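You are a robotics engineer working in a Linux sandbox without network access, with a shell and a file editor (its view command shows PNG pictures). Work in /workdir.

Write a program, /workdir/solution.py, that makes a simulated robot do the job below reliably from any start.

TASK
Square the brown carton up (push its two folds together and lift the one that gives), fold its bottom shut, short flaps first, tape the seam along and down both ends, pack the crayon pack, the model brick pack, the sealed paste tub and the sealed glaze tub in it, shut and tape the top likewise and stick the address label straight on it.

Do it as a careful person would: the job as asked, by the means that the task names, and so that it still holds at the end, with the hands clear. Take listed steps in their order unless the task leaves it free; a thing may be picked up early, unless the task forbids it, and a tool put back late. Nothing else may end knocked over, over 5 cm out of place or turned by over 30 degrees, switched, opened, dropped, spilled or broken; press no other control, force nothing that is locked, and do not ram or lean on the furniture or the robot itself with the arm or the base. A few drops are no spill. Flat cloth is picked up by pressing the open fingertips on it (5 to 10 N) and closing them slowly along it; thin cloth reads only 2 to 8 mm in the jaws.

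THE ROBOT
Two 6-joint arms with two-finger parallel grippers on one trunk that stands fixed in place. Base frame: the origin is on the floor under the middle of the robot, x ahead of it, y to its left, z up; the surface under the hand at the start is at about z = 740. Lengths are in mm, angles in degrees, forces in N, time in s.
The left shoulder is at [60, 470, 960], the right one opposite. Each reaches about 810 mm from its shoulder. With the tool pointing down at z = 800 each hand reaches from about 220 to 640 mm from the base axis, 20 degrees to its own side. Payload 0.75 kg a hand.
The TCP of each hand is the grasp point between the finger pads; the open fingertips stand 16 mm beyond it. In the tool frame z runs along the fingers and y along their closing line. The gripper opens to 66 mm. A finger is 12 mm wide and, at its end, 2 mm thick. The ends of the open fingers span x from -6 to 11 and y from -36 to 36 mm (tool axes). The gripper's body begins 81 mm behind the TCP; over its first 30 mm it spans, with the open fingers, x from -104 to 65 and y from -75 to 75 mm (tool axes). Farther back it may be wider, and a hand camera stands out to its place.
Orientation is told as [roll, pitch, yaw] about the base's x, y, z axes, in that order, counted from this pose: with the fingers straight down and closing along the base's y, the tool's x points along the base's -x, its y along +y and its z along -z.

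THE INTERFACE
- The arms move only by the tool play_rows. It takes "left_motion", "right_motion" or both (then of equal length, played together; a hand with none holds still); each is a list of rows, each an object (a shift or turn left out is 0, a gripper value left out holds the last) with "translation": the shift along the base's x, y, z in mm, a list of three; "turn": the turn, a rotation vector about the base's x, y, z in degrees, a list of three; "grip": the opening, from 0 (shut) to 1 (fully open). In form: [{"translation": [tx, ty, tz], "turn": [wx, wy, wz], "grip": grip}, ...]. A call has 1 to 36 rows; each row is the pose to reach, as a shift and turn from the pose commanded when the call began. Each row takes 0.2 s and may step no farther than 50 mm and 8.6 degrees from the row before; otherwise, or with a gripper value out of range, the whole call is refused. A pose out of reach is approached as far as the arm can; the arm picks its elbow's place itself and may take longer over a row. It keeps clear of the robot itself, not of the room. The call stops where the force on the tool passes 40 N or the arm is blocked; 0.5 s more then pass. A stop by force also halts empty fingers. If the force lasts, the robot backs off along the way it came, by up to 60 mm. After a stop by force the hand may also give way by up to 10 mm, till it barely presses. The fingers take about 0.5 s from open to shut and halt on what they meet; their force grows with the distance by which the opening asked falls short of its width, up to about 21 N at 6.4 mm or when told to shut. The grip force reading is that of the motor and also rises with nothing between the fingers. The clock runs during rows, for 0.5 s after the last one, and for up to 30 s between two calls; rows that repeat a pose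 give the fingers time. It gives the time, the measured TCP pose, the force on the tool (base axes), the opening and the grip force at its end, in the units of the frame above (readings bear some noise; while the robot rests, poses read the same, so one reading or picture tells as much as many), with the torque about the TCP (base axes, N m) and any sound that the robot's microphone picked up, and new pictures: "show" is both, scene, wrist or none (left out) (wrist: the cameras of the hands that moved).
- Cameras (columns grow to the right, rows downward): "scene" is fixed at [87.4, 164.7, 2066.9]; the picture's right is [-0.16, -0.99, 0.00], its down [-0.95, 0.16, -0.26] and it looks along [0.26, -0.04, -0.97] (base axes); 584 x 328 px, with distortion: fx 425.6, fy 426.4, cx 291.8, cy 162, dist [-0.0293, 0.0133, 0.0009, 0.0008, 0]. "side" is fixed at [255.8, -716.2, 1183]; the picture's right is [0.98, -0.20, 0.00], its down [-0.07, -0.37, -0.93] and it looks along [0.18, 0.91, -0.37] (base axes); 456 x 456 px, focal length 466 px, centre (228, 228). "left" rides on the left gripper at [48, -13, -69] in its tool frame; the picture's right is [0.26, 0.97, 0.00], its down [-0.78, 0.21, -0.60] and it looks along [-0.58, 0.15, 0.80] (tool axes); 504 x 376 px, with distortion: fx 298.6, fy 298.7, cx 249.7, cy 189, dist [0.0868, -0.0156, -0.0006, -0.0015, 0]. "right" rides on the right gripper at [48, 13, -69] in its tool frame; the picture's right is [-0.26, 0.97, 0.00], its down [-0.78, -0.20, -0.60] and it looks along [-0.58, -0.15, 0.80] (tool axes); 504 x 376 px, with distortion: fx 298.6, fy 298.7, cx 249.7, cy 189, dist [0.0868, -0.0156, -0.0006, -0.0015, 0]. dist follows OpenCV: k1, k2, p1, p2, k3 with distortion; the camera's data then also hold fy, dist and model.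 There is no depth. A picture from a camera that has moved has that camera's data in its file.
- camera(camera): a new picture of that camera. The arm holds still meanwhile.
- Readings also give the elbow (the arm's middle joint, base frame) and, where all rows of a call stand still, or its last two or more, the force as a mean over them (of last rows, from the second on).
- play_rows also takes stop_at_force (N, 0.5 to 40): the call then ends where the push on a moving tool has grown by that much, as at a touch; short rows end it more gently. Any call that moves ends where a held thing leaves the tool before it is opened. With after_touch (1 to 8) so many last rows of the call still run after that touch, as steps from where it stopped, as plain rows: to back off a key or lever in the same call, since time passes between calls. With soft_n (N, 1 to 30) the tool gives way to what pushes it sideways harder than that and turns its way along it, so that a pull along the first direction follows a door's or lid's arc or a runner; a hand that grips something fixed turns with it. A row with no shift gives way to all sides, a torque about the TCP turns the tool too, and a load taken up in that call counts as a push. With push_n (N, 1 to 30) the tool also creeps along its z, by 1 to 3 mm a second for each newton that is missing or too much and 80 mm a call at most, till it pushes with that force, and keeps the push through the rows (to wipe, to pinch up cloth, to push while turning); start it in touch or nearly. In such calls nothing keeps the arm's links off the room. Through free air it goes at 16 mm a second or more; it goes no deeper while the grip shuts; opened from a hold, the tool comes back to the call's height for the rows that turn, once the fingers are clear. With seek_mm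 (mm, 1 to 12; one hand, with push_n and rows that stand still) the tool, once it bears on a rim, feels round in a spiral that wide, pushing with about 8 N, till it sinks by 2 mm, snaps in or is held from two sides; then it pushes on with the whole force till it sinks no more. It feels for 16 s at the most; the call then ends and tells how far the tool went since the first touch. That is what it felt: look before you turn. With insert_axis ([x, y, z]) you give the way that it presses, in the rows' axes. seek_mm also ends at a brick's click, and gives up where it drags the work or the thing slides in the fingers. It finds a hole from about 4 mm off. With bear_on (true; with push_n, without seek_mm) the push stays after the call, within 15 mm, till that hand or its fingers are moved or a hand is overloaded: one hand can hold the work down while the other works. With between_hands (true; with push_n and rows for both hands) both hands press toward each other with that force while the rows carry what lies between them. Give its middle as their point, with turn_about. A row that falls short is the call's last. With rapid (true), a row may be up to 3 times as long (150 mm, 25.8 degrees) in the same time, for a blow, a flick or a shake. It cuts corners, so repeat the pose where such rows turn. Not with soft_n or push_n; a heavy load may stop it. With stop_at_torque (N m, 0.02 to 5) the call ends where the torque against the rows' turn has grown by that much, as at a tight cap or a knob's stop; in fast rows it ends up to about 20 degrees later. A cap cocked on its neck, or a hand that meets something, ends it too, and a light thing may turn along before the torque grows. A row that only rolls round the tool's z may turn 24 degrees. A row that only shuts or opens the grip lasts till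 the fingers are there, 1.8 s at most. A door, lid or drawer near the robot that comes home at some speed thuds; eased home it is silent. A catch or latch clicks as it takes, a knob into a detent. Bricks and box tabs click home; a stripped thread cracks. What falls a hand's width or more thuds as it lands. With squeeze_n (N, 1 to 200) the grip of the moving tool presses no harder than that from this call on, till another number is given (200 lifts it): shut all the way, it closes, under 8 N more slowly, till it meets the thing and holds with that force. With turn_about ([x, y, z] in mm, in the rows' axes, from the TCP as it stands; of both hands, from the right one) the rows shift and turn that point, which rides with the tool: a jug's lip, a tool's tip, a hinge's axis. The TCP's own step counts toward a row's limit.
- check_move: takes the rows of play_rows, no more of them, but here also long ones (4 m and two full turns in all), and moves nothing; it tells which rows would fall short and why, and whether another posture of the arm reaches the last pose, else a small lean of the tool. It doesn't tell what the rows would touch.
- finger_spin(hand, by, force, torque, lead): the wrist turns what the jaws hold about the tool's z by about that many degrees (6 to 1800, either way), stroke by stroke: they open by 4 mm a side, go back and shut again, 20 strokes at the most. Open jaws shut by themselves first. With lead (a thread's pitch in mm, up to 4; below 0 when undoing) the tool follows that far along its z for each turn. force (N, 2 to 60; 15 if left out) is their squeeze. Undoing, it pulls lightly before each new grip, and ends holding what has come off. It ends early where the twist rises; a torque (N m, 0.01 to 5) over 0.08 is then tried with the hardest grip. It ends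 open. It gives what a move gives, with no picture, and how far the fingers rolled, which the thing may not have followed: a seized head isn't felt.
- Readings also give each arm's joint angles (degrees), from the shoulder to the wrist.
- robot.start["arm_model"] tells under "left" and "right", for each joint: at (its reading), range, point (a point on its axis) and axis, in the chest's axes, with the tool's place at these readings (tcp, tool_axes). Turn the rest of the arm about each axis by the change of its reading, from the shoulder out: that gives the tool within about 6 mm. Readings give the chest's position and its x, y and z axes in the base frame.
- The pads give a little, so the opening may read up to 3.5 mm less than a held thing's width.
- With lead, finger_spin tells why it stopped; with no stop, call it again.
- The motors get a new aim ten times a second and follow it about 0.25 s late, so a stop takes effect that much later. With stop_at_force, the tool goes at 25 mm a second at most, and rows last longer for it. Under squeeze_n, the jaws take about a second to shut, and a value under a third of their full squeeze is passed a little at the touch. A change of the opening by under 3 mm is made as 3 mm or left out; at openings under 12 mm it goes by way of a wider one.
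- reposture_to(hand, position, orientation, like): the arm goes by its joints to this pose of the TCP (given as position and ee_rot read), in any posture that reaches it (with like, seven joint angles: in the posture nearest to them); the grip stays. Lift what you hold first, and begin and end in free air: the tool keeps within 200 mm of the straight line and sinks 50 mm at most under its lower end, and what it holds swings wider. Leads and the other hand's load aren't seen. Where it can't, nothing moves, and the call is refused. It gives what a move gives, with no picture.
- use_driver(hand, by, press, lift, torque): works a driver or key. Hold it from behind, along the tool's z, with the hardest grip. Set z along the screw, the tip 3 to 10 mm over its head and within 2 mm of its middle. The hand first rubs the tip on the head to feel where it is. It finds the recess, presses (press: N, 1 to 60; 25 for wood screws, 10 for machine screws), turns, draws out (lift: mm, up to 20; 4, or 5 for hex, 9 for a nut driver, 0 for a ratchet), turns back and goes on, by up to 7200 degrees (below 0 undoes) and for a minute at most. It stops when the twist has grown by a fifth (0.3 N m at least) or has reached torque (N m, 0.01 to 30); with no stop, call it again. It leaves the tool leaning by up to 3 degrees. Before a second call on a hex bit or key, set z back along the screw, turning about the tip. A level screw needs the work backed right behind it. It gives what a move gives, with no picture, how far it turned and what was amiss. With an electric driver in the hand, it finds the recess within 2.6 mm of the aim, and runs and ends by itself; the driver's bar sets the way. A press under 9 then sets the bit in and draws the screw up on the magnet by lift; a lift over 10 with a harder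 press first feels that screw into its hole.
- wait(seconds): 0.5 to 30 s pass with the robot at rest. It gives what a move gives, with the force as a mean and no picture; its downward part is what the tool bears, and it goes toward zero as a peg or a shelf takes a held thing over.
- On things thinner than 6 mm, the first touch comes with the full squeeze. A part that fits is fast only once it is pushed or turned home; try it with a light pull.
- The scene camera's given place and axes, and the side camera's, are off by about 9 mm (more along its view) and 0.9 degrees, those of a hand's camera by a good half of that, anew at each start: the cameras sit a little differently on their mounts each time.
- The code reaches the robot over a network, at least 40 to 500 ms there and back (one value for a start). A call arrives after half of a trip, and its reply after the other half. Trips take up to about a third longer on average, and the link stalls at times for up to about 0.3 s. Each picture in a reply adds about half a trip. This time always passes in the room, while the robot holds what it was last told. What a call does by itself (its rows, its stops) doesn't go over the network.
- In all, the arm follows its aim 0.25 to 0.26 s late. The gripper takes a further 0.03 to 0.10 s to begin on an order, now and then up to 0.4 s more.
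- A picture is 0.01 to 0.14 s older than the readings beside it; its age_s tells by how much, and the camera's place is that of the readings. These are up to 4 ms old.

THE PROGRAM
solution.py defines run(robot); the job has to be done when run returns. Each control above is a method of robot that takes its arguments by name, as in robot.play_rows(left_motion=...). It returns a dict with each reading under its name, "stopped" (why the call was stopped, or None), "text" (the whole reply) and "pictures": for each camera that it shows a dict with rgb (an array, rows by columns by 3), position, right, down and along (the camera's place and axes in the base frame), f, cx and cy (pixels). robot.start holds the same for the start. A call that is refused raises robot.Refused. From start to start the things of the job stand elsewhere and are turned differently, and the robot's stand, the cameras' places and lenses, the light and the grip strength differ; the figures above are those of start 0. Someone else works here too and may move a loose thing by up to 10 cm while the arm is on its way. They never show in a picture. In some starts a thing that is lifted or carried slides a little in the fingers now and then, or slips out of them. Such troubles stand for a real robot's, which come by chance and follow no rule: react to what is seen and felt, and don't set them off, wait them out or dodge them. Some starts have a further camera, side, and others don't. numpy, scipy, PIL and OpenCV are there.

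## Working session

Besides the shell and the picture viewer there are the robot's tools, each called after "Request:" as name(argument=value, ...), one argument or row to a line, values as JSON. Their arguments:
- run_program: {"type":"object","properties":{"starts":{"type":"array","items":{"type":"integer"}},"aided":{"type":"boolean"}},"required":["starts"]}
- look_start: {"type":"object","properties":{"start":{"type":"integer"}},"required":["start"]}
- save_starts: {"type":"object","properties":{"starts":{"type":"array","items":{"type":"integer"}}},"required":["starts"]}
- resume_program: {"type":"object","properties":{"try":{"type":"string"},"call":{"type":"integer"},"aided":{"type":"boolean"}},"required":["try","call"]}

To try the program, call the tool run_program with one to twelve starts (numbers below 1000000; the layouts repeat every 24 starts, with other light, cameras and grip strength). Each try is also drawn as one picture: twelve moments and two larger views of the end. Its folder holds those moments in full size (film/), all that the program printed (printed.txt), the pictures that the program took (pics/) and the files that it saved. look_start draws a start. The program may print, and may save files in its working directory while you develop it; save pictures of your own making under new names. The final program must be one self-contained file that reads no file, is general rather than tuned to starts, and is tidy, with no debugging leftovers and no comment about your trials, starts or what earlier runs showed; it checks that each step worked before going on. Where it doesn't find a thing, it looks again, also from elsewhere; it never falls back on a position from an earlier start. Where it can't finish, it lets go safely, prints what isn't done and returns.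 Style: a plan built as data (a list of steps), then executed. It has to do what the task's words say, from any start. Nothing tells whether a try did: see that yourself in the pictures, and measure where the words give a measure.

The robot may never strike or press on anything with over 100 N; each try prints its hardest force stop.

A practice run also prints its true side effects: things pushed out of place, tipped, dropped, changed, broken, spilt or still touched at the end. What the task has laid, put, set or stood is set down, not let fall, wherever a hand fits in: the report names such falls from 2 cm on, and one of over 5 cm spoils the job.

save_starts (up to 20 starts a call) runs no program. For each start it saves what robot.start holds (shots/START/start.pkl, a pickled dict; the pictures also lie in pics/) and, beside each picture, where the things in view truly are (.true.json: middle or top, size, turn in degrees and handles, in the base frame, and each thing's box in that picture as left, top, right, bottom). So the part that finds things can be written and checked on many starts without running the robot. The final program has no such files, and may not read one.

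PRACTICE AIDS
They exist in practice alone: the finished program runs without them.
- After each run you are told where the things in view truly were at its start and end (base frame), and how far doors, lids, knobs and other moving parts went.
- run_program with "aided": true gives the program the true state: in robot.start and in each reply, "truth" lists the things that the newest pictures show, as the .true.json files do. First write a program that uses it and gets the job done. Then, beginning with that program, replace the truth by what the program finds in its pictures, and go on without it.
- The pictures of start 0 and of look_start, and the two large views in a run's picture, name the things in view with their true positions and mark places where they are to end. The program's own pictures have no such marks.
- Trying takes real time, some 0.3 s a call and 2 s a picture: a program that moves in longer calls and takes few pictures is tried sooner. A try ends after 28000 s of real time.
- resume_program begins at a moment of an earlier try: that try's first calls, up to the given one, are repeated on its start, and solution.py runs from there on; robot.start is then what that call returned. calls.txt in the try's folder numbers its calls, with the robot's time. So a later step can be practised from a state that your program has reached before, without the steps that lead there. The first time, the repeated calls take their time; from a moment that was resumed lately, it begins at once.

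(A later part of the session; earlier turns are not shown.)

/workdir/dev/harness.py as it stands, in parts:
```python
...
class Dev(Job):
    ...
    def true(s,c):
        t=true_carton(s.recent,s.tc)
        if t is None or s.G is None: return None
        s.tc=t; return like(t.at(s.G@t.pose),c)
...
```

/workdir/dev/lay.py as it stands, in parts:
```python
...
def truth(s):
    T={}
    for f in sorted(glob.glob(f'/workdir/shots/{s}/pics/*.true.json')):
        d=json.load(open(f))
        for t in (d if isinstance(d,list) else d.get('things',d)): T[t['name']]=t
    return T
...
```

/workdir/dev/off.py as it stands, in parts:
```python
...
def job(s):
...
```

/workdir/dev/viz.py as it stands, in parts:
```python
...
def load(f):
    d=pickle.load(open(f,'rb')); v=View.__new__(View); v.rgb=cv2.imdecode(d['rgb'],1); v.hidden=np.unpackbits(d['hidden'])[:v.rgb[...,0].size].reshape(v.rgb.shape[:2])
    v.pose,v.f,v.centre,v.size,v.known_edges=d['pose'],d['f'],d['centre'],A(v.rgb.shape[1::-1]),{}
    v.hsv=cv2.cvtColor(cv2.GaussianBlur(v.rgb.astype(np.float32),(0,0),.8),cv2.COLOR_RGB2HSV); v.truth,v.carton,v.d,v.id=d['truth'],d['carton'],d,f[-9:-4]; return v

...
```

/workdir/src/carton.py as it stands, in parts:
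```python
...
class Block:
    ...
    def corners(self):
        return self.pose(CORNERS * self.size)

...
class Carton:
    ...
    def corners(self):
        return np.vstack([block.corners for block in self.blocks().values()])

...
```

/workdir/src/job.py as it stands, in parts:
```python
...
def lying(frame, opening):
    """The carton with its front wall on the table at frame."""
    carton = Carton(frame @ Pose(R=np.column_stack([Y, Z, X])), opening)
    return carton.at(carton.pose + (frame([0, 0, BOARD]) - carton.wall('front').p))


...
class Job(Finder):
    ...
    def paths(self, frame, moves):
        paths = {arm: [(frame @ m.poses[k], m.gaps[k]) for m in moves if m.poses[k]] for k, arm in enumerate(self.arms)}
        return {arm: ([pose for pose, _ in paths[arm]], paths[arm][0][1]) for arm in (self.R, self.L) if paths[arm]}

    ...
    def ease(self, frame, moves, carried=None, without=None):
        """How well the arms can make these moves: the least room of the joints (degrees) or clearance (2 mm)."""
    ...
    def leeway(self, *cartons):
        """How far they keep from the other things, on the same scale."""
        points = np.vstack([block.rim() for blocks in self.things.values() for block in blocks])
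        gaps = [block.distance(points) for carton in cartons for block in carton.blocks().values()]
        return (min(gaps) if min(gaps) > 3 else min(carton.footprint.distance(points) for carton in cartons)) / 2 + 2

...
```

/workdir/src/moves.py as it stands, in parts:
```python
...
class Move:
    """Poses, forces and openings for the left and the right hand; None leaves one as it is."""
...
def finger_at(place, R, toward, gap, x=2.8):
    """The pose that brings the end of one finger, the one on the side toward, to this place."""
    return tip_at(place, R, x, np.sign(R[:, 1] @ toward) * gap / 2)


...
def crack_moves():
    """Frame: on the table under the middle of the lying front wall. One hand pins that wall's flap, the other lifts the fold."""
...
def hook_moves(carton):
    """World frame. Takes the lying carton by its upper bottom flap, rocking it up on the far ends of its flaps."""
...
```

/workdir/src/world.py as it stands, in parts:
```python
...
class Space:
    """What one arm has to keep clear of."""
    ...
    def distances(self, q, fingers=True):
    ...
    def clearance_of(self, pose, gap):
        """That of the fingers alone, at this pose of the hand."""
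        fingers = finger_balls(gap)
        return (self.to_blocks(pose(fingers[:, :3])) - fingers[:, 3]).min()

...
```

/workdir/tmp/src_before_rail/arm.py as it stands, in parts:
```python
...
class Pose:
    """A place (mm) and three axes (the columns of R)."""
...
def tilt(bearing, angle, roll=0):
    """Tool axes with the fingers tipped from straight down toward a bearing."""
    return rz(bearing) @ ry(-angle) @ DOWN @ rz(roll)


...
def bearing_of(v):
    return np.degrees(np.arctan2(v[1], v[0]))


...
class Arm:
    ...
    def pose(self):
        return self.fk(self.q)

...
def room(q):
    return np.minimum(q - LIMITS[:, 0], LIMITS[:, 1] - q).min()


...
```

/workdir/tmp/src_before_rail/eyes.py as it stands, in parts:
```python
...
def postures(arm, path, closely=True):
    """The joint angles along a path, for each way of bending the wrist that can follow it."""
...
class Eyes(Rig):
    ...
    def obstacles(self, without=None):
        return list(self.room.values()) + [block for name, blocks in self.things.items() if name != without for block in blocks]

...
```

```bash
cd /workdir; cat src/moves.py src/plan.py
```

```text
from world import *

# ---------------------------------------------------------------- the manoeuvres, as lists of moves in the frame of what they work on


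class Move:
    """Poses, forces and openings for the left and the right hand; None leaves one as it is."""

    def __init__(self, poses, push=(None, None), gaps=(None, None), **how):
        self.poses, self.push, self.gaps, self.how = poses, push, gaps, how


def one(side, pose, push=None, gap=None, **how):
    return Move(*[(None, value) if side > 0 else (value, None) for value in (pose, push, gap)], **how)


def both(pose, push=None, gap=None, right=None, **how):
    """The left hand's move, and the same turned half round for the right hand."""
    return Move((pose, Pose(R=rz(180)) @ (right or pose)), (push, None if push is None else rz(180) @ push), (gap, gap), **how)


def each(left, right):
    """The left hand's part of some moves, together with the right hand's part of others."""
    return [Move((a.poses[0], b.poses[1]), (a.push[0], b.push[1]), a.gaps, **a.how) for a, b in zip(left, right)]


def cos(angle):
    return np.cos(np.radians(angle))


def stride(first, last, most):
    return np.linspace(first, last, int(abs(last - first) / most) + 2)[1:]


LEFT, RIGHT, NONE, SQUARE = -1, 1, np.zeros(3), Carton(Pose())


def on_flap(wall, angle, out, reach):
    return SQUARE.flap(wall, 'top', angle)([0, out, reach])


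def into_flap(wall, angle):
    return -SQUARE.flap(wall, 'top', angle).R[:, 1]


def finger_at(place, R, toward, gap, x=2.8):
    """The pose that brings the end of one finger, the one on the side toward, to this place."""
    return tip_at(place, R, x, np.sign(R[:, 1] @ toward) * gap / 2)


def press_flat(height, force=0.0, **how):
    """Frame: on the table under the flat carton's middle, x toward its top flaps."""
    hands = [tip_at([-35, y, z + height], tilt(bearing, 12), 7.7) for y, z, bearing in ((125, 9, -45), (-125, 12.4, 45))]
    return Move(hands, (-force * Z,) * 2, (50, 50), **how)


def crack_moves():
    """Frame: on the table under the middle of the lying front wall. One hand pins that wall's flap, the other lifts the fold."""
    def pin(inward, z, lean=38):
        return finger_at([inward - 126.6, -25, z], tilt(-10, lean, 90), -Z, 5.6)

    def fold(opening, inward, under):
        return finger_at(A([-100, -110, BOARD]) + rx(-opening) @ [0, inward - 146.6, -under], tilt(65, 40, 90), -Z, 71.6)

    crack = [Move((pin(-8, 90), fold(2, -12, 3.3) + 90 * Z), gaps=(0, 66)),
             Move((pin(-8, 20), fold(2, -12, 3.3) + 15 * Z)),
             Move((pin(-8, 5), fold(2, -10, 1)), speed=25, settle=True), one(RIGHT, fold(2, -10, 7), speed=15),
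             one(LEFT, pin(3, 4.5), speed=15), one(LEFT, pin(3, 2), -15 * Z, speed=15, hold=1),
             one(RIGHT, fold(2, 12, 7.5), speed=15)]
    crack += [one(RIGHT, fold(a, 15, 7.5), speed=25) for a in (6, 12, 20, 30)]
    widen = [one(LEFT, pin(12, 2, 48), -12 * Z, speed=20), one(LEFT, pin(12, 2, 48), -28 * Z, hold=1)]
    widen += [one(RIGHT, fold(a, 20, 5), speed=45) for a in range(40, 111, 10)] + [one(RIGHT, fold(110, 20, 5), hold=10)]
    widen += [one(RIGHT, fold(a, 20, 5)) for a in range(95, 34, -15)]
    leave = [Move((pin(12, 7, 48), fold(35, -15, 15)), (NONE, None)), Move((pin(-30, 20, 45), fold(35, -30, 15) + [-15, 0, 45]))]
    return crack, widen, leave


def pinch(flap, lean, roll):
    return flap @ Pose([0, 0, FLAP - 15], ry(180 + lean) @ rz(roll))


def hook_moves(carton):
    """World frame. Takes the lying carton by its upper bottom flap, rocking it up on the far ends of its flaps."""
    pivot, axis = Pose(carton.flap('front', 'top')([0, BOARD / 2, FLAP])), carton.pose.R[:, 0]
    grips = {a: pivot @ Pose(R=turn(axis * a)) @ pivot.inv() @ pinch(carton.flap('back', 'bottom'), 33, 0) for a in range(0, 29, 7)}
    path = [Pose(grip.p, grips[28].R) + 15 * (1 - a / 28) * Z for a, grip in grips.items()]
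    moves = [one(RIGHT, path[0] @ Pose([0, 0, -50]), gap=60), one(RIGHT, path[0], speed=50)]
    return moves + [one(RIGHT, pose, gap=gap) for pose, gap in zip(path[1:], (52, 44, 36, 30))] + [one(RIGHT, path[-1], gap=0, hold=4)]


def shear_moves(opening, held):
    """Frame: the middle of the hanging carton, which stays there; held is the right hand's pose on the far wall."""
    def hands(angle, out):
        carton = Carton(Pose(), angle)
        push = tip_at(carton.flap('left', 'top', 3)([0, out, 30]), tilt(180 + .8 * max(0, 70 - angle), 30, 180))
        return push, carton.wall('front') @ held

    start = [Move((hands(opening, 35)[0], None), gaps=(0, None)), Move((hands(opening, 12)[0], None))]
    push = [Move(hands(angle, 4)) for angle in stride(opening, 30, 12)]
    back = [Move(hands(angle, 4 if angle < 90 else 12)) for angle in stride(30, 90, 12)]
    return start + push, back + [Move((hands(90, 45)[0] + 30 * Z, None))]


def carry_moves(carton, goal, wall='front', lean=33, roll=180):
    """World frame. Its stages: take the carton by a long flap, bring it to goal, let go."""
    start, end = (pinch(c.flap(wall, 'top'), lean, roll) for c in (carton, carton.at(goal)))
    take = [one(RIGHT, start @ Pose([0, 0, -45]), gap=30), one(RIGHT, start, speed=50, settle=True), one(RIGHT, start, gap=0, hold=4)]
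    bring = [one(RIGHT, start + 3 * Z), one(RIGHT, end + 3 * Z, speed=50), one(RIGHT, end, settle=True)]
    return take, bring, [one(RIGHT, end, gap=30, hold=3), one(RIGHT, end @ Pose([0, 0, -50]))]


def short_moves(start=0.0):
    def at(angle, out=4):
        return tip_at(on_flap('left', angle, out, 60 if angle < 80 else 52), tilt(180, 22, 180))

    moves = [both(at(start, 30), gap=60), both(at(start, 14), settle=True)]
    moves += [both(at(a), 7 * into_flap('left', a), speed=50) for a in stride(start + 5, 115, 20)]
    return moves + [both(at(70), NONE, speed=50), both(at(45, 8)), both(at(40, 8) + 25 * Z)]


def crease_moves():
    """Each hand straddles an end wall and squeezes its flap flat against it, so that the flap stays down afterwards."""
    def at(depth, gap, **how):
        hands = [finger_at(on_flap('left', 0, BOARD / 2, -depth), tilt(180, 24, roll), X, 16) for roll in (-90, 90)]
        return both(hands[0], None, gap, hands[1], **how)

    squeeze = [at(37, gap, hold=2) for gap in (46, 34, 24)] + [at(37, 16, hold=18), at(37, 60, hold=3)]
    return [at(-70, 60), at(-35, 60, settle=True), at(37, 60, speed=30)] + squeeze + [at(-80, 60)]


def on_long_flap(angle, out, reach):
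    return tip_at(on_flap('back', angle, out, reach) + np.interp(angle, (0, 20, 45, 90), (-13, -18, -12, 12)) * X, tilt(180, 42 + 4 * cos(angle), -25 * cos(angle) ** 3))


def long_moves(start=0.0):
    moves = [both(on_long_flap(start, 18, 74), gap=0), both(on_long_flap(start, 14, 68), settle=True)]
    moves += [both(on_long_flap(a, 9 * cos(a) + 1, 62 - a / 11), min(3 + k, 7) * into_flap('back', a), speed=40, firm=True)
              for k, a in enumerate(np.linspace(start, 90, 11)[1:])]
    return moves + [both(on_long_flap(91, 1, 52), -16 * Z, hold=10)]


def seam_moves():
    """While the right hand keeps the far flap down, the left one opens astride the seam; and later it leaves."""
    def astride(gap, z, roll=0):
        return finger_at(on_flap('back', 90, BOARD / 2, 42) + [24 + gap * .7, 0, z], tilt(180, 38 - gap / 5, roll), Y, gap + 3, 7.7)

    hold = [one(LEFT, astride(gap, 4, 20), -4 * Z - gap / 28 * Y, gap, speed=30, hold=1) for gap in (0, 22, 44, 66)]
    hold += [one(LEFT, astride(66, 0), push, speed=20, hold=1) for push in (-6 * Z - 2 * Y, -12 * Z - Y, -24 * Z)]
    hold += [one(RIGHT, Pose(R=rz(180)) @ on_long_flap(91, 1, 52) + [-45, 0, 40], NONE)]
    return hold, [one(LEFT, astride(66, 40) + 10 * X, NONE, speed=40)]


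def corner_moves():
    """The left hand holds the carton down beside the gun's lane."""
    def at(z, back=0):
        return tip_at([68, -59, TOP + z], tilt(138, 65, 20), 7.7) @ Pose([0, 0, -back])

    hold = [one(LEFT, at(25, 70), gap=0), one(LEFT, at(12), settle=True), one(LEFT, at(0), -14 * Z, speed=20), one(LEFT, at(0), -26 * Z, hold=1)]
    return hold, [one(LEFT, at(25, 60), NONE, speed=40)]


GUN_GRIP = tip_at([-175, 33.5, -5], ry(2) @ DOWN @ rz(180))
GUN_BALLS = A([(0, 0, z, 14) for z in (-18, 0, 18)] + [(-14, 22, z, 9) for z in (-20, 0, 20)] + [(-45, 12, 0, 30)]
              + [(*point, 32) for point in ring(30, 0, ROLL, 6)] + [(a, 33.5, 0, 19) for a in (-180, -215, -250, -280)], float)
END, DROP = LENGTH / 2 + 12, -46


def tipping(gun, grip):
    """Held level, the gun would swing down between the fingers; so it is rolled onto its edge, head on the table, and then lifted."""
    edge, swing = Pose([0, -12, -29]), min(0, -4 - bearing_of(gun.R[:, 0]))
    path = [gun @ edge @ Pose(R=rz(swing * u) @ ry(8 * u) @ rx(56 * u)) @ edge.inv() @ grip for u in np.linspace(0, 1, 29)]
    return path + [path[-1] + 80 * Z]


def roll(grip, along, z, lean, push=None, steer=0, **how):
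    """The roller's middle to a place on the seam's line, with the handle leaning ahead by lean."""
    gun = Pose([along, 0, TOP + z], rx(steer) @ ry(lean) @ np.column_stack([-Z, -X, Y]))
    return one(RIGHT, gun @ grip, push, **how)


def tape_moves(grip):
    """Its stages: near the first end, up that, over its edge, along the top in two parts, down the second end, the cut, and away."""
    near = [roll(grip, -175, 30, -45), roll(grip, -160, 18, -55, settle=True), roll(grip, -END - 14, DROP, -55, settle=True)]
    up = [roll(grip, -END, DROP, -55, force * X, speed=15, hold=2) for force in (0, 3, 5, 7)]
    up += [roll(grip, -END, z, lean, 7 * X, speed=20) for z, lean in ((-37, -57), (-27, -60), (-16, -63), (-6, -66))]
    over = [roll(grip, -END, z, -66, 6.5 * X, speed=15) for z in range(2, 36, 5)]
    onto = [roll(grip, -118, 13, -45, 4 * X, speed=15), roll(grip, -112, 12, -25, 3 * X - 5 * Z, speed=15)]
    top = [roll(grip, along, 12, lean, X - force * Z, speed=25) for along, lean, force in
           ((-108, -5, 12), (-98, 1, 17), (-70, 1, 18), (-30, 8, 20), (20, 10, 20), (60, 12, 20), (90, 16, 18))]
    down = [roll(grip, 106, 12, 30, X - 9 * Z, speed=25), roll(grip, END - 2, 10, 38, X - 2 * Z, speed=15)]
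    down += [roll(grip, END + 7, z, lean, NONE, speed=20) for z, lean in ((0, 48), (-3, 63), (-6, 78))]
    down += [roll(grip, END, -6, 78, -force * X, speed=15, hold=1) for force in (3, 7)]
    down += [roll(grip, END, z, lean, -7 * X, steer, speed=20, spin=12) for z, lean, steer in ((-20, 78, 2), (-34, 77, 4), (DROP, 76, 6))]
    cut = [roll(grip, END + 2, DROP, lean, -3 * X, max(0, lean - 50) / 4, speed=20, spin=10) for lean in (60, 50, 44, 38, 32, 26)]
    away = [roll(grip, END + 25, DROP + 5, 30, NONE, speed=30), roll(grip, END + 25, 30, 30), roll(grip, 0, 80, 0)]
    return near, up, over, onto + top[:3], top[3:], down, cut, away


# Where the fingers clamp the carton's ends (across and up), how far the hands are rolled to stay above the other things, and the force.
TO_SIDE, TO_BOTTOM, LEVEL = ((43, 0), 0, 10), ((45, -70), -20, 8), ((0, 34), 0, 12)


def tumble_moves(carton, goal, hold, roll, press):
    """World frame. Both hands clamp the end walls at hold and bring the carton to goal, by a quarter turn about its long axis at most.

    The fingertips only grip while they point nearly straight at the card."""
    up = unit((carton.pose.R[2] + goal.R[2]) * [0, 1, 1])
    way = -1 if up[1] < -.5 else 1
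    up, hold = rx(way * roll) @ up, (way * hold[0], hold[1])

    def clamp(pose, out=0, force=0, **how):
        hands = []
        for end in (1, -1):
            R = axes(-end * X * cos(9) - up * cos(81), np.cross(up, X))
            hands.append(pose @ tip_at([end * (LENGTH / 2 + out), *hold], R @ rz(180 * (R[:, 0] @ up > 0)), 7.7))
        return Move(hands, (-force * pose.R[:, 0], force * pose.R[:, 0]), (50, 50), **how)

    middle = Pose([0, *hold])
    poses = [(carton.pose @ middle).toward(goal @ middle, share) @ middle.inv() for share in np.linspace(0, 1, 7)]
    poses = [pose + max(0, TABLE + 11 - carton.at(pose).corners[:, 2].min()) * Z for pose in poses]
    moves = [clamp(carton.pose, 25), clamp(carton.pose, 3, settle=True), clamp(carton.pose, 0, press, speed=20)]
    return moves + [clamp(pose, 0, press) for pose in poses] + [clamp(goal + -Z, 0, press, speed=25), clamp(goal, 25, speed=30)]


def spread_moves(start, peak):
    def at(angle, inward=0, reach=62):
        return tip_at(on_flap('back', angle, -4.5 - inward, reach) + 15 * X, tilt(180, 30))

    moves = [both(at(start, 12, 100), gap=0), both(at(start, 12), settle=True)]
    moves += [both(at(a), -6 * into_flap('back', a), speed=40) for a in np.linspace(start, peak, 9)[1:]]
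    eased = at(max(peak, -65), 14) if peak < -65 else at(start, 12)
    return moves + [both(at(peak), hold=15), both(eased, NONE, speed=40), both(eased + 80 * Z)]


def raise_moves(start, peak):
    def at(angle, out=0, up=0):
        R = tilt(180, 36)
        return finger_at(on_flap('back', angle, BOARD / 2, FLAP) + [20 + max(angle, 0) / 2.5, out, up] + 12 * R[:, 2], R, Y, 44)

    moves = [both(at(start, 9, 45), gap=44), both(at(start, 9), settle=True), both(at(start), speed=20)]
    moves += [both(at(a), -6 * Y, speed=40) for a in np.linspace(start, peak, 8)[1:]]
    return moves + [both(at(peak - 35), NONE, speed=40), both(at(peak - 35, 0, 50))]


def peel_moves():
    """Frame: the label's middle on its feeder, x toward the feeder's back."""
    def at(inward, z=0, tip=75):
        return tip_at([inward - 57, 0, z], tilt(0, tip, 90))

    reach = [one(LEFT, at(-45, 70), gap=30), one(LEFT, at(-30, 3)), one(LEFT, at(-8), settle=True), one(LEFT, at(17), speed=25, settle=True), one(LEFT, at(17), gap=0, hold=4)]
    return reach, [one(LEFT, at(0, 6), speed=15), one(LEFT, at(-30, 15), speed=20), one(LEFT, at(-100, 60), speed=40), one(LEFT, at(-100, 150, 65), speed=40)]


LABEL_BALLS = A([(x, y, z, 12) for x in (-26, 2, 30) for y, z in ((0, 30), (-5, 60), (-14, 90), (-22, 105))], float)
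LABEL_SIDE = 36


def label_moves(slip=Pose()):
    """The left hand lays the label along the near flap; the right one pins its free end, then presses it on all over."""
    def laying(along, z):
        return tip_at([along, LABEL_SIDE, TOP + z], tilt(180, 65, 90)) @ slip.inv()

    def dab(along, z, push=None, **how):
        return one(RIGHT, tip_at([along, LABEL_SIDE, TOP + z], tilt(0, 22), 7.7), push, **how)

    lay = [one(LEFT, laying(18, 110)), one(LEFT, laying(18, 85), settle=True)]
    lay += [one(LEFT, laying(*at), speed=25) for at in ((18, 62), (26, 45), (36, 25), (40, 10), (40, 4))]
    pin = [dab(-42, 50, gap=40), dab(-42, 10, settle=True), dab(-42, 0, speed=15), dab(-42, 0, -8 * Z, hold=2)]
    pin += [one(LEFT, laying(40, 7), gap=8, hold=3), one(LEFT, laying(62, 8), speed=15), one(LEFT, laying(110, 12), speed=30), one(LEFT, laying(170, 60))]
    press = [dab(-42, 12, NONE, speed=30)]
    for along in (-21, 0, 22, 46):
        press += [dab(along, 8), dab(along, 0, -8 * Z, speed=15, hold=2), dab(along, 12, NONE, speed=30)]
    return lay, pin, press + [dab(20, 80)]
from job import *

# ---------------------------------------------------------------- the plan

# A stage is tried again from its first step, unless the job's named attribute tells that it is done after all.
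Stage = namedtuple('Stage', 'what steps unless needed', defaults=('', True))


def shut_and_tape(end):
    return [Stage(f'fold the short {end} flaps', [('stand_long_flaps',), ('bring_to_work',), ('stand_long_flaps',), ('fold_short_flaps',)]),
            Stage(f'shut and tape the {end}', [('bring_to_work',), ('fold_long_flaps',), ('fetch_gun',), ('tape',), ('put_back', 'tape gun'),
                                               ('check_tape',)], unless='sealed'),
            Stage('leave the tape gun in its place', [('tidy_gun',)], needed=False)]


PLAN = [Stage('get ready', [('calibrate',), ('survey',)]),
        Stage('square the carton up', [('line_up',), ('open_up',), ('square_up',)]),
        *shut_and_tape('bottom'),
        Stage('turn the carton over', [('turn_over',), ('spread_long_flaps',)]),
        *[Stage(f'pack the {name}', [('pack', name)]) for name in ITEMS],
        *shut_and_tape('top'),
        Stage('stick the label on', [('peel_label',), ('stick_label',)]),
        Stage('get the label straight', [('check_label',)], needed=False),
        Stage('clear the hands', [('park',)])]
TRIES = 4


def attempt(job, steps):
    """Works through some steps, and tells whether all of them succeeded."""
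    for name, *arguments in steps:
        try:
            job.step(name, *arguments)
        except (Failed, job.robot.Refused) as trouble:
            print(f'{name}: {trouble}')
            return False
    return True


def achieve(job, stage):
    return attempt(job, stage.steps) or any(
        attempt(job, [('recover',)]) and (getattr(job, stage.unless, False) or attempt(job, stage.steps)) for _ in range(TRIES))


def carry_out(job, plan):
    undone = []
    for stage in plan:
        if any(earlier.needed for earlier in undone):
            undone.append(stage)
        elif not achieve(job, stage):
            undone.append(stage)
            any(attempt(job, [('clear_hands',)]) for _ in range(TRIES))
    print('Not done: ' + '; '.join(stage.what for stage in undone) if undone else 'The carton is packed, taped and labelled.')


def run(robot):
    carry_out(Job(robot), PLAN)
```

```bash
cd /workdir; cat src/world.py; cat tmp/a1.py; cat dev/off.py; cat dev/dry.py; cat dev/dryall.sh
```

```text
from things import *

# ---------------------------------------------------------------- keeping clear

FINGER = A([(14.5, -.5, 6, 1.6, 1.5), (11, -1.2, 6.3, 2.6, 2.3), (6, -2.3, 6.6, 4, 3.2), (0, -3.5, 7, 5.5, 4.2), (-9, -5.3, 7.5, 7.8, 5.5),
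            (-20, -7.5, 8.3, 10.5, 7), (-33, -8, 9, 13, 10), (-49, -9, 9, 15, 13), (-67, -10, 10, 16, 15)])
BODY = A([(0, y, -90, 20) for y in range(-50, 51, 20)] + [(x, y, z, 7) for x in (-13, 13) for y in (-70, 70) for z in (-82, -97)]
         + [(50, y, -82, 18) for y in (-8, 8)] + [(-84, y, -116, 26) for y in (-7, 7)]
         + [(35, 0, -108, 22), (-45, 0, -112, 27), (0, 0, -125, 36), (0, 0, -160, 36), (0, 0, -200, 42)], float)
STEEPEST = .7  # the sine of the fingers' slope beyond which the tape gun may swing round between them


def finger_balls(gap):
    return A([(x, side * (gap / 2 + y), z, r) for z, *xs, y, r in FINGER for x in xs for side in (-1, 1)])


def balls(arm, q, gap, fingers=True, load=True):
    """The arm, its hand and what that holds, as balls: middles and radii."""
    tool, elbow, wrist, joints = arm.chain(q + arm.error[:6])
    hand = np.vstack([BODY] + [finger_balls(gap)] * fingers + [arm.carried] * load)
    bend = arm.shoulder + turn(joints[1] * -11.3) @ (elbow - arm.shoulder) * .95
    links = [elbow + (wrist - elbow) * k / 6 for k in range(6)] + [bend + (arm.shoulder - bend) * k / 5 for k in range(4)]
    return arm.base(arm.error)(np.vstack([tool(hand[:, :3]), links])), np.r_[hand[:, 3], [36] * len(links)]


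class Space:
    """What one arm has to keep clear of."""

    def __init__(self, arm, blocks, other=None, gap=None):
        self.arm, self.gap = arm, arm.gap if gap is None else gap
        self.middles = A([b.pose.p for b in blocks])
        self.axes = A([b.pose.R for b in blocks])
        self.halves = A([b.size / 2 for b in blocks])
        self.other = other

    def to_blocks(self, points):
        over = np.abs((points - self.middles[:, None]) @ self.axes) - self.halves[:, None]
        return np.linalg.norm(np.maximum(over, 0), axis=2) + np.minimum(over.max(2), 0)

    def distances(self, q, fingers=True):
        points, radii = balls(self.arm, q, self.gap, fingers)
        found = (self.to_blocks(points) - radii).min(1)
        if self.arm.holds == 'tape gun':
            found = np.r_[(STEEPEST - abs(self.arm.chain(q)[0].R[2, 2])) * 200, found]
        if self.other is None:
            return found
        return np.r_[found, (np.linalg.norm(points[:, None] - self.other[0], axis=2) - self.other[1] - radii[:, None]).min()]

    def clearance(self, q, fingers=True):
        return self.distances(q, fingers).min()

    def clearance_of(self, pose, gap):
        """That of the fingers alone, at this pose of the hand."""
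        fingers = finger_balls(gap)
        return (self.to_blocks(pose(fingers[:, :3])) - fingers[:, 3]).min()

    def free(self, a, b, need):
        """Whether the straight way in joint space keeps the clearance that need asks for."""
        reach = np.abs(b - a) @ [12, 12, 9, 4, 4.5, 2]
        done = 0.0
        while done < 1:
            q = a + (b - a) * done
            spare = self.clearance(q) - need(q)
            if spare < 0:
                return False
            done += max(spare, 6) / max(reach, 1)
        return True

    def route(self, start, goal, margin=25):
        """Joint angles to pass through, found by growing a tree from either end."""
        weight = A([3, 3, 2, .7, 1, .5])
        ends = [(q, self.clearance(q) - 1.5, self.arm.fk(q).p) for q in (start, goal)]

        def need(q):
            p = self.arm.fk(q).p
            return min([margin] + [c + .12 * np.linalg.norm(p - at) for _, c, at in ends])

        if self.free(start, goal, need):
            return [goal]
        chance = np.random.default_rng(0)
        trees = [[(start, None)], [(goal, None)]]
        for i in range(1500):
            aim = np.clip(start + (goal - start) * chance.random() + chance.normal(size=6) * (15 + i / 8) * A([.6, .6, .6, 1, 1, 1]), *(LIMITS + [4, -4]).T)
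            tips = []
            for tree in trees:
                near = min(tree, key=lambda node: np.linalg.norm((node[0] - aim) * weight))
                for share in (1, .4, .15):
                    q = near[0] + (aim - near[0]) * share
                    if self.free(near[0], q, need):
                        tree.append((q, near))
                        tips += tree[-1:] if share == 1 else []
                        break
            if len(tips) == 2:
                way = branch(tips[0])[::-1] + branch(tips[1])[1:]
                short = [0]
                while short[-1] < len(way) - 1:
                    short.append(next(k for k in range(len(way) - 1, short[-1], -1) if k == short[-1] + 1 or self.free(way[short[-1]], way[k], need)))
                return [way[k] for k in short[1:]]
        raise Unreachable(f'no free way for the {self.arm.name} arm')


def branch(node):
    return [node[0]] + branch(node[1]) if node else []
import sys; sys.path.insert(0,'/workdir/dev')
from harness import *
import glob
b=pickle.load(open(glob.glob(f'runs/112_start258/s03_*.pkl')[0],'rb'))
names=list(b.room)+[n for n,bl in b.things.items() for _ in bl]
def why(frame,moves):
    out=[]
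    for arm,(path,gap) in b.paths(frame,moves).items():
        T=postures(arm,path,False)
        if not T: out.append('none'); continue
        t=max(T,key=lambda t:min(map(room,t))); sp=Space(arm,b.obstacles()); th=Space(arm,b.obstacles()[len(b.room):]); D=A([sp.distances(q,False) for q in t]).min(0)
        out.append('%s room %.0f bend %.0f elbow %.0f body %.0f %s fing %.0f'%(arm.name,min(map(room,t)),(t[:,4]*np.sign(t[0,4])).min(),t[:,2].min(),D.min(),names[D.argmin()],min(th.clearance_of(p,gap) for p in path)))
    return out
for y in (-48,-30,-10,10,30):
  for x in (478,495):
    frame=Pose([x,y,TABLE]); print(x,y,round(b.leeway(lying(frame,2),lying(frame,110))),why(frame,sum(crack_moves(),[])))
"""offline job on a layout"""
import sys; sys.path.insert(0,'/workdir/dev')
from viz import *
from job import *
LAY=pickle.load(open('/workdir/tmp/layouts.pkl','rb'))
FIX={1:(467,-354,0),5:(504,-345,12),8:(421,-406,5),16:(460,-303,10),17:(457,-385,0),18:(502,-379,5),20:(570,-390,0),23:(457,-385,0),19:(532,-407,-10)}
def job(s):
    class F: start=pickle.load(open(f'/workdir/shots/{s}/start.pkl','rb'))
    b=Job(F); l=LAY[s]; b.things={}
    for n,P in l['things'].items(): b.know(n,P)
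    if s in FIX: x,y,a=FIX[s]; b.know('tape gun',Pose([x,y,769],rz(a))@Pose([105.5,-60.5,0]))
    if l['board']['centre'][0]: b.things['tray']=[Block(Pose(l['board']['centre'],rz(l['board']['yaw'])),[200,170,8])]
    b.carton=l['carton']
    for a in b.arms: a.goal=a.q=a.ik(tip_at([290,-430*a.side,1030],tilt(0,10)))
    return b
"""dry run on a layout: a perfect robot, no pictures"""
import sys; sys.path.insert(0,'/workdir/dev')
from off import *
import off,plan,traceback
class Rb:
    class Refused(Exception): pass
    def wait(s,**k): pass
class Dry(Job):
    def play(s,tracks,grips=None,hold=0,forces=None,**k):
        for a,t in tracks.items():
            a.goal=a.q=t[-1]
            if forces and a in forces: a.force=forces[a]
            if grips and a in grips: a.gap=max(grips[a],s.width) if grips[a]==0 else grips[a]
        for a,t in tracks.items():
            sp=Space(a,s.obstacles(),balls(s.other(a),s.other(a).goal,s.other(a).gap)); d=sp.distances(t[-1],False); 
            if d.min()<s.worst[0]: s.worst=(d.min(),a.name[0]+str([f.lineno for f in traceback.extract_stack() if f.filename.endswith('job.py')][0]),(['tilt']*(a.holds=='tape gun')+list(ROOM)+[n for n,b in s.things.items() for _ in b]+['arm'])[d.argmin()])
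        s.calls+=1; s.sounds=''
    def sync(s,a,q,f=None): a.goal=a.q=q
    def pause(s,t): pass
    def view(s,a): pass
    def overview(s): pass
    def calibrate(s): pass
    def note(s,*a): pass
    def tape_cover(s,v,st): return [1]*len(st)
    def survey(s): s.push_leaflet_back()
    def find(s,n):
        P=s.places[n]; s.look(s.nearer(P.p),P(THINGS[n].middle),rise=50,distance=280); s.width={'tape gun':19.5,'label':0}.get(n,THINGS[n].size[1]-2); return P
    def confirm(s,n,a): return s.places[n]
    def see_carton(s,*a,**k): s.carton_views(0); s.width=0; return s.carton
    def fit_carton(s,v,g,*a):
        class F: found=g.opening; shown=0; share=1
        return g,F
    def see_in_carton(s,n): s.look(s.L,s.carton.pose.p,rise=88,distance=300); return Pose([*SPOTS[n][1:3],FLOOR+THINGS[n].size[2]/2],rz(SPOTS[n][3]))
    def check_hold(s,*a): pass
    def perform_until(s,m,d): s.perform(s.carton.pose,m[:2] if len(m)==7 else m); return len(m)==7
    def check_label(s): pass
    def label_slip(s,v):
        class F: share=1
        return Pose(),F
    def gun_grip(s,g):
        class F: share=1
        return g,F
off.Job=Dry
if __name__=='__main__':
  import job as J,traceback
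  ch=J.choose
  def choose(*a,**k):
    r=ch(*a,**k); notes.append('%s %.0f'%(r[0].round(),r[1])); return r
  J.choose=choose
  for s in map(int,sys.argv[1:]):
    b=off.job(s); b.robot=Rb(); b.calls=0; b.width=0; t0=time.time(); notes=[]
    if any(n not in b.places for n in THINGS): print(s,'incomplete'); continue
    for name,*args in [st for g in plan.PLAN for st in g.steps]:
        b.worst=(99,); 
        try: getattr(b,name)(*args)
        except Exception as e: notes.append('FAILED %s %r %s'%(name,e,['%s:%d'%(f.name,f.lineno) for f in traceback.extract_tb(e.__traceback__)[1:]])); break
        if b.worst[0]<4 and not(b.worst[2]=='table' and name in('pack','put_gun_back')): notes.append('%s:%.0f %s %s'%(name,b.worst[0],b.worst[1],b.worst[2]))
    print(s,'%.0fs %d'%(time.time()-t0,b.calls),' | '.join(dict.fromkeys(notes)),flush=True)
#!/bin/bash
cd /workdir; L=(${@:-$(seq 0 23)}); H=$(( (${#L[@]}+1)/2 ))
OMP_NUM_THREADS=1 python3 dev/dry.py ${L[@]:0:$H} > tmp/dry_a.txt 2>&1 & OMP_NUM_THREADS=1 python3 dev/dry.py ${L[@]:$H} > tmp/dry_b.txt 2>&1; wait
cat tmp/dry_a.txt tmp/dry_b.txt | sed 's/\. /  /g; s/\.\]/]/g; s/  */ /g; s/\[ /[/g; s/ | put_back:-[0-9] r[0-9]* table//; s/ | stand_long_flaps:-3 l[0-9]* arm//; s/^\([0-9]*\) [0-9]*s [0-9]*/\1/' | cut -c1-330
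```

```bash
cd /workdir; ls runs/112_start258 runs/112_start258/pics | head -60; ls shots | head -40; cat dev/sv.py; python3 tmp/a1.py
```

```text
runs/112_start258:
calls.txt
film
film.png
log.txt
pics
printed.txt
s01_72.pkl
s02_80.pkl
s03_114.pkl
s03_149.pkl
s03_184.pkl
solution.py
track.txt
v0008s.pkl
v0072s.pkl
v0073s.pkl
v0074s.pkl
v0077r.pkl
v0080r.pkl
v0083l.pkl
v0086r.pkl
v0087s.pkl
v0109l.pkl
v0113r.pkl
v0114s.pkl
v0125s.pkl
v0137l.pkl
v0141r.pkl
v0142s.pkl
v0145l.pkl
v0148r.pkl
v0149s.pkl
v0160s.pkl
v0172l.pkl
v0176r.pkl
v0177s.pkl
v0180l.pkl
v0183r.pkl
v0184s.pkl
v0195s.pkl

runs/112_start258/pics:
000_left.json
000_left.png
000_right.json
000_right.png
000_scene.json
000_scene.png
000_side.json
000_side.png
009_scene.json
009_scene.png
012_right.json
012_right.png
016_right.json
016_right.png
019_right.json
019_right.png
023_right.json
0
1
10
11
12
13
14
15
16
17
18
19
2
20
21
22
23
3
4
5
6
7
8
9
"""sv.py run cols scale ids... : show saved views"""
import sys; sys.path.insert(0,'/workdir/dev')
from viz import *
import eyes
D=sorted(glob.glob('/workdir/runs/%s*'%sys.argv[1]))[0] if '_' not in sys.argv[1] else '/workdir/runs/'+sys.argv[1]
T=[]
for i in sys.argv[4:]:
  for f in sorted(glob.glob(D+'/v*%s*.pkl'%i.rjust(4,'0'))):
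    v=load(f); im=v.rgb[:,:,::-1].copy(); im=np.ascontiguousarray(im[::-1,::-1]) if v.id[-1]!='s' else im; cv2.putText(im,v.id,(4,14),0,.5,(0,255,255),1); T.append(im)
sheet(T,int(sys.argv[2]),float(sys.argv[3]))
478 -48 10 ['right room 41 bend 20 elbow 114 body 8 tape gun fing -20', 'left room 10 bend 51 elbow 61 body 6 bench fing 226']
495 -48 10 ['right room 45 bend 22 elbow 111 body 7 tape gun fing -15', 'left room 9 bend 50 elbow 58 body 11 table fing 226']
478 -30 19 ['right room 42 bend 20 elbow 111 body 1 tape gun fing -15', 'left room 13 bend 48 elbow 68 body 6 bench fing 229']
495 -30 19 ['right room 44 bend 21 elbow 108 body 1 tape gun fing -13', 'left room 13 bend 48 elbow 66 body 11 table fing 223']
478 -10 19 ['right room 43 bend 20 elbow 107 body 1 tape gun fing -4', 'left room 17 bend 45 elbow 75 body 6 bench fing 210']
495 -10 19 ['right room 44 bend 21 elbow 104 body 1 tape gun fing -3', 'left room 16 bend 45 elbow 73 body 11 table fing 204']
478 10 10 ['right room 44 bend 20 elbow 104 body 2 tape gun fing 5', 'left room 19 bend 43 elbow 82 body 6 bench fing 191']
495 10 9 ['right room 43 bend 22 elbow 101 body 2 tape gun fing 11', 'left room 19 bend 42 elbow 80 body 11 table fing 185']
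478 30 -12 ['right room 44 bend 19 elbow 100 body 6 tape gun fing 22', 'left room 22 bend 40 elbow 88 body 6 bench fing 172']
495 30 -12 ['right room 42 bend 21 elbow 97 body 11 tape gun fing 28', 'left room 21 bend 40 elbow 86 body 11 table fing 167']
```

View /workdir/shots/18/pics/000_scene.png

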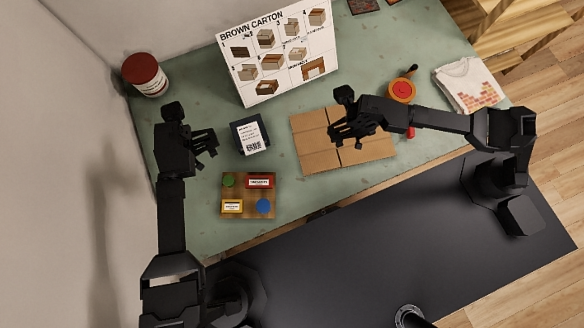

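```bash
cd /workdir; cat > tmp/a2.py <<'E'
import sys; sys.path.insert(0,'/workdir/dev')
from harness import *
import glob, moves, job
b=pickle.load(open(glob.glob(f'runs/112_start258/s03_*.pkl')[0],'rb'))
for n,p in b.places.items(): print(n,p.p.round(),round(bearing_of(p.R[:,0])))
print({n:(bl.pose.p.round(),bl.size) for n,bl in b.room.items()})
names=list(b.room)+[n for n,bl in b.things.items() for _ in bl]
def cm(bear,lean,along):
    def fold(opening, inward, under):
        return finger_at(A([along, -110, BOARD]) + rx(-opening) @ [0, inward - 146.6, -under], tilt(bear, lean, 90), -Z, 71.6)
    return [one(RIGHT,fold(2,-12,3.3)+90*Z,gap=66),one(RIGHT,fold(2,-12,3.3)+15*Z),one(RIGHT,fold(2,-10,7)),one(RIGHT,fold(2,12,7.5)),one(RIGHT,fold(30,15,7.5)),one(RIGHT,fold(70,20,5)),one(RIGHT,fold(110,20,5)),one(RIGHT,fold(35,-30,15)+[-15,0,45])]
def why(frame,moves):
    out=[]
    for arm,(path,gap) in b.paths(frame,moves).items():
        T=postures(arm,path,False)
        if not T: return 'none'
        t=max(T,key=lambda t:min(map(room,t))); sp=Space(arm,b.obstacles()); th=Space(arm,b.obstacles()[len(b.room):]); D=A([sp.distances(q,False) for q in t]).min(0)
        out.append('room %.0f bend %.0f body %.0f %s fing %.0f'%(min(map(room,t)),(t[:,4]*np.sign(t[0,4])).min(),D.min(),names[D.argmin()],min(th.clearance_of(p,gap) for p in path)))
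    return out
for x,y,yaw in ((487,10,0),(487,15,0),(487,5,8),(487,10,-8),(480,15,-8),(480,15,8)):
  frame=Pose([x,y,TABLE],rz(yaw)); print(x,y,yaw,'leeway',round(b.leeway(lying(frame,2),lying(frame,110))),'far',lying(frame,2).corners[:,0].max().round(),'left',round(b.ease(frame,[Move((m.poses[0],None),gaps=m.gaps) for m in sum(crack_moves(),[])])),'hook',round(b.ease(Pose(),hook_moves(lying(frame,55)))))
  for bear,lean in ((45,40),(55,40),(65,40),(80,40),(90,40),(65,35),(80,35)):
    print('   ',bear,lean,why(frame,cm(bear,lean,-100)))
E
python3 tmp/a2.py
```

```text
crayon pack [381. 263. 758.] 67
model brick pack [334. 382. 765.] 64
paste tub [290. 278. 768.] 0
glaze tub [420. 358. 767.] 0
tape gun [ 567. -480.  769.] -24
label [528. 230. 815.] -4
{'table': (array([600.,   0., 640.]), array([1600., 2000.,  200.])), 'bench': (array([-120.,    0.,  735.]), array([ 600., 2000.,  200.])), 'trunk': (array([-200.,    0., 1000.]), array([440., 600., 800.])), 'leaflet': (array([800., -75., 850.]), array([150., 750., 380.])), 'wall': (array([ 400.,  722., 1200.]), array([1600.,  200., 1200.])), 'left corner': (array([950., 620., 900.]), array([300., 260., 400.])), 'right side': (array([ 600., -740.,  740.]), array([800., 400., 110.]))}
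487 10 0 leeway 9 far 614.0 left 7 hook 18
    45 40 ['room 3 bend -17 body 2 tape gun fing 8']
    55 40 ['room 44 bend 14 body 2 tape gun fing 7']
    65 40 ['room 44 bend 21 body 2 tape gun fing 8']
    80 40 ['room 42 bend 32 body 2 tape gun fing 8']
    90 40 ['room 40 bend 39 body 2 tape gun fing 11']
    65 35 ['room 44 bend 20 body 9 tape gun fing 15']
    80 35 ['room 42 bend 29 body 9 tape gun fing 15']
487 15 0 leeway 7 far 614.0 left 7 hook 18
    45 40 ['room 2 bend -17 body 2 tape gun fing 12']
    55 40 ['room 44 bend 14 body 2 tape gun fing 11']
    65 40 ['room 43 bend 21 body 2 tape gun fing 12']
    80 40 ['room 41 bend 32 body 2 tape gun fing 13']
    90 40 ['room 40 bend 38 body 2 tape gun fing 15']
    65 35 ['room 44 bend 20 body 10 tape gun fing 19']
    80 35 ['room 42 bend 29 body 10 tape gun fing 19']
487 5 8 leeway 5 far 648.0 left 7 hook 15
    45 40 ['room 43 bend 15 body 2 tape gun fing 8']
    55 40 ['room 42 bend 20 body 2 tape gun fing 9']
    65 40 ['room 40 bend 28 body 2 tape gun fing 9']
    80 40 ['room 38 bend 40 body 2 tape gun fing 6']
    90 40 ['room 35 bend 47 body -10 tape gun fing -2']
    65 35 ['room 41 bend 28 body 9 tape gun fing 16']
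    80 35 ['room 38 bend 38 body 5 tape gun fing 9']
487 10 -8 leeway 12 far 627.0 left 6 hook 26
    45 40 ['room 36 bend -23 body 25 tape gun fing 18']
    55 40 ['room 10 bend -17 body 11 tape gun fing 10']
    65 40 ['room 38 bend 13 body 2 tape gun fing 7']
    80 40 ['room 43 bend 24 body 2 tape gun fing 8']
    90 40 ['room 43 bend 32 body 2 tape gun fing 9']
    65 35 ['room 42 bend 12 body 9 tape gun fing 14']
    80 35 ['room 45 bend 22 body 10 tape gun fing 15']
480 15 -8 leeway 10 far 620.0 left 3 hook 24
    45 40 ['room 23 bend 3 body 33 tape gun fing 25']
    55 40 ['room 12 bend -18 body 19 tape gun fing 16']
    65 40 ['room 35 bend 12 body 5 tape gun fing 10']
    80 40 ['room 42 bend 24 body 2 tape gun fing 12']
    90 40 ['room 44 bend 31 body 2 tape gun fing 10']
    65 35 ['room 41 bend 11 body 11 tape gun fing 16']
    80 35 ['room 44 bend 21 body 10 tape gun fing 18']
480 15 8 leeway -10 far 641.0 left 7 hook 15
    45 40 ['room 43 bend 14 body 2 tape gun fing 14']
    55 40 ['room 42 bend 20 body 2 tape gun fing 14']
    65 40 ['room 40 bend 27 body 2 tape gun fing 14']
    80 40 ['room 38 bend 39 body 3 tape gun fing 17']
    90 40 ['room 36 bend 46 body -0 tape gun fing 9']
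    65 35 ['room 41 bend 27 body 11 tape gun fing 21']
    80 35 ['room 39 bend 37 body 12 tape gun fing 19']
```

```bash
cd /workdir; cat > tmp/a3.py <<'E'
import sys; sys.path.insert(0,'/workdir/dev')
from off import *
import json,glob
for s in range(24):
    out=[]
    for f in glob.glob(f'shots/{s}/pics/*.true.json')+glob.glob(f'shots/{s}/*.true.json'):
        T=json.load(open(f)); T=T if isinstance(T,list) else T.get('things',T)
        for t in (T if isinstance(T,list) else T.values()):
            if 'gun' in json.dumps(t): out.append(t)
    b=job(s); g=b.places.get('tape gun')
    print(s, g.p.round() if g else None, round(bearing_of(g.R[:,0])) if g else None, {k:v for k,v in out[0].items() if k not in('box','name')} if out else None)
E
python3 tmp/a3.py | cut -c1-300
```

```text
0 [ 564. -376.  769.] -5 None
1 [ 572. -414.  769.] 0 None
2 [ 679. -491.  769.] -4 None
3 [ 650. -443.  769.] 6 None
4 [ 706. -457.  769.] -5 None
5 [ 620. -382.  769.] 12 None
6 [ 608. -441.  769.] 12 None
7 [ 657. -446.  769.] -9 None
8 [ 531. -457.  769.] 5 None
9 [ 695. -394.  769.] -5 None
10 [ 634. -383.  769.] 5 None
11 [ 624. -410.  769.] 15 None
12 [ 630. -411.  769.] -10 None
13 [ 600. -442.  769.] 9 None
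14 [ 567. -439.  769.] 1 None
15 [ 673. -410.  769.] 16 None
16 [ 574. -344.  769.] 10 None
17 [ 562. -446.  769.] 0 None
18 [ 612. -430.  769.] 5 None
19 [ 625. -485.  769.] -10 None
20 [ 676. -450.  769.] 0 None
21 [ 684. -433.  769.] -6 None
22 [ 575. -439.  769.] 1 None
23 [ 562. -446.  769.] 0 None
```

```bash
cd /workdir; ls shots/18 shots/18/pics; cat shots/18/pics/000_scene.true.json | head -c 2500; echo; cat dev/lay.py | head -30
```

```text
shots/18:
pics
start.pkl

shots/18/pics:
000_left.json
000_left.png
000_left.true.json
000_right.json
000_right.png
000_right.true.json
000_scene.json
000_scene.png
000_scene.true.json
000_side.json
000_side.png
000_side.true.json
{"time_s": 0.0, "things": [{"name": "brown carton", "centre": [444.0, -24.0, 742.0], "size": [220.0, 101.0, 4.0], "yaw": -100.0, "tilt": 0, "foot_top_z": [740.0, 743.0]}, {"name": "crayon pack", "centre": [382.0, 264.0, 758.0], "size": [100.0, 46.0, 20.0], "yaw": 67.0, "tilt": 0, "foot_top_z": [748.0, 768.0], "box": [245, 175, 273, 189]}, {"name": "brown carton inside", "top": [400.0, -16.0, 818.0], "size": [208.0, 138.0], "yaw": -100.0}, {"name": "model brick pack", "centre": [334.0, 382.0, 765.0], "size": [72.0, 46.0, 34.0], "yaw": 67.0, "tilt": 0, "foot_top_z": [748.0, 782.0], "box": [222, 199, 244, 213]}, {"name": "sealed paste tub", "centre": [291.0, 281.0, 768.0], "size": [52.0, 52.0, 40.0], "yaw": 67.0, "tilt": 0, "foot_top_z": [748.0, 788.0], "box": [255, 198, 271, 214]}, {"name": "sealed glaze tub", "centre": [424.0, 363.0, 767.0], "size": [42.0, 42.0, 38.0], "yaw": 67.0, "tilt": 0, "foot_top_z": [748.0, 786.0], "box": [222, 174, 236, 188]}, {"name": "address label", "centre": [529.0, 230.0, 815.0], "size": [76.0, 114.0, 0.0], "yaw": -94.0, "tilt": 0, "foot_top_z": [814.0, 816.0], "box":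 [236, 121, 266, 156]}, {"name": "brown carton front bottom flap", "centre": [357.0, -8.0, 742.0], "handles": [[334.0, 32.0, 742.0]], "moves": "turns", "axis": [0.18, 0.98, 0.0], "pivot": [394.0, -15.0, 742.0], "now": 0.0, "shut_open": [90.0, 0.0], "box": [299, 150, 359, 177]}, {"name": "brown carton left bottom flap", "centre": [367.0, 26.0, 748.0], "handles": [[333.0, 8.0, 749.0]], "moves": "turns", "axis": [-0.18, -0.98, 0.03], "pivot": [404.0, 19.0, 748.0], "now": 0.0, "shut_open": [90.0, 0.0], "box": [298, 148, 341, 175]}, {"name": "brown carton back bottom flap", "centre": [330.0, -156.0, 751.0], "handles": [[294.0, -185.0, 751.0]], "moves": "turns", "axis": [-0.18, -0.98, 0.0], "pivot": [367.0, -162.0, 751.0], "now": 0.0, "shut_open": [90.0, 0.0], "box": [337, 137, 397, 168]}, {"name": "brown carton left wall", "centre": [450.0, 11.0, 748.0], "moves": "turns", "axis": [-0.98, 0.18, 0.0], "pivot": [437.0, -63.0, 749.0], "now": 2.0, "shut_open": [90.0, 0.0], "box": [292, 126, 336, 157]}, {"name": "brown carton back wall", "centre": [417.0, -171.0, 751.0], "moves": "turns", "axis": [-0.98, 0.18, 0.0], "pivot": [398.0, -280.0, 749.0], "now": 178.0, "shut_open": [90.0, 0.0], "box": [329, 122, 392, 149]}, {"name": "brown carton right bottom flap", "centre": [327.0, -191.0, 744.0], "handles": [[302.0, -162.0, 744.0]], "moves": "turns", "axis": [0.18, 0.98, -0.03], 
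import json,glob,numpy as np,cv2
def truth(s):
    T={}
    for f in sorted(glob.glob(f'/workdir/shots/{s}/pics/*.true.json')):
        d=json.load(open(f))
        for t in (d if isinstance(d,list) else d.get('things',d)): T[t['name']]=t
    return T
def rect(c,size,yaw):
    a=np.radians(yaw);u=np.array([np.cos(a),np.sin(a)]);v=np.array([-u[1],u[0]])
    return np.array([np.array(c[:2])+u*size[0]/2*i+v*size[1]/2*j for i,j in((1,1),(1,-1),(-1,-1),(-1,1))])
if __name__=='__main__':
    W=np.full((6*230,4*340,3),255,np.uint8); names=set()
    for s in range(24):
        T=truth(s); im=np.full((230,340,3),255,np.uint8); k=.28
        P=lambda p:np.int32(np.c_[170-np.atleast_2d(p)[:,1]*k,230-(np.atleast_2d(p)[:,0]-50)*k])
        for n,t in T.items():
            names.add(n)
            if n=='brown carton inside':
                a=np.radians(t['yaw']);u=np.array([np.cos(a),np.sin(a)]);v=np.array([-u[1],u[0]])
                c=np.array(t['top'][:2])+u*75+v*45
                cv2.polylines(im,[P(rect(c,(370,253),t['yaw']))],True,(0,100,180),1)
            elif 'size' in t and 'centre' in t and 'brown' not in n:
                cv2.polylines(im,[P(rect(t['centre'],t['size'],t['yaw']))],True,(0,0,255) if 'gun' in n else (0,0,0),1)
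        for y in(470,-470): cv2.circle(im,tuple(P([60,y])[0]),4,(255,0,0),-1)
        cv2.putText(im,str(s),(3,15),0,.5,(0,0,0)); cv2.rectangle(im,(0,0),(339,229),(200,200,200))
        W[s//4*230:s//4*230+230,s%4*340:s%4*340+340]=im
        g=T.get('red tape gun'); i=T.get('brown carton inside'); lf=[t for n,t in T.items() if 'leaf' in n or 'guide' in n or 'card' in n or 'sheet' in n]
        print(s,i and (i['top'][:2],i['yaw']),g and (g['centre'][:2],g['yaw']),[(t['centre'][:2],t['yaw']) for t in lf])
    print(names); cv2.imwrite('/workdir/m.png',W)
```

```bash
cd /workdir; cat > tmp/a3.py <<'E'
import sys; sys.path.insert(0,'/workdir/dev')
from off import *
import lay
for s in range(24):
    t=lay.truth(s).get('red tape gun'); b=job(s); g=b.places.get('tape gun')
    P=None
    if t:
        c=A(t['centre']); a=t['yaw']
        P=Pose([c[0],c[1],769],rz(a))@Pose([141.5,-50.5,0])
    print(s, g.p.round(), round(bearing_of(g.R[:,0])), '|', t and (t['centre'],t['yaw'],t.get('handles')), P and P.p.round())
E
python3 tmp/a3.py | cut -c1-300
```

```text
0 [ 564. -376.  769.] -5 | None None
1 [ 572. -414.  769.] 0 | None None
2 [ 679. -491.  769.] -4 | None None
3 [ 650. -443.  769.] 6 | None None
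4 [ 706. -457.  769.] -5 | None None
5 [ 620. -382.  769.] 12 | None None
6 [ 608. -441.  769.] 12 | None None
7 [ 657. -446.  769.] -9 | None None
8 [ 531. -457.  769.] 5 | None None
9 [ 695. -394.  769.] -5 | None None
10 [ 634. -383.  769.] 5 | None None
11 [ 624. -410.  769.] 15 | None None
12 [ 630. -411.  769.] -10 | None None
13 [ 600. -442.  769.] 9 | None None
14 [ 567. -439.  769.] 1 | None None
15 [ 673. -410.  769.] 16 | None None
16 [ 574. -344.  769.] 10 | None None
17 [ 562. -446.  769.] 0 | None None
18 [ 612. -430.  769.] 5 | None None
19 [ 625. -485.  769.] -10 | None None
20 [ 676. -450.  769.] 0 | None None
21 [ 684. -433.  769.] -6 | None None
22 [ 575. -439.  769.] 1 | None None
23 [ 562. -446.  769.] 0 | None None
```

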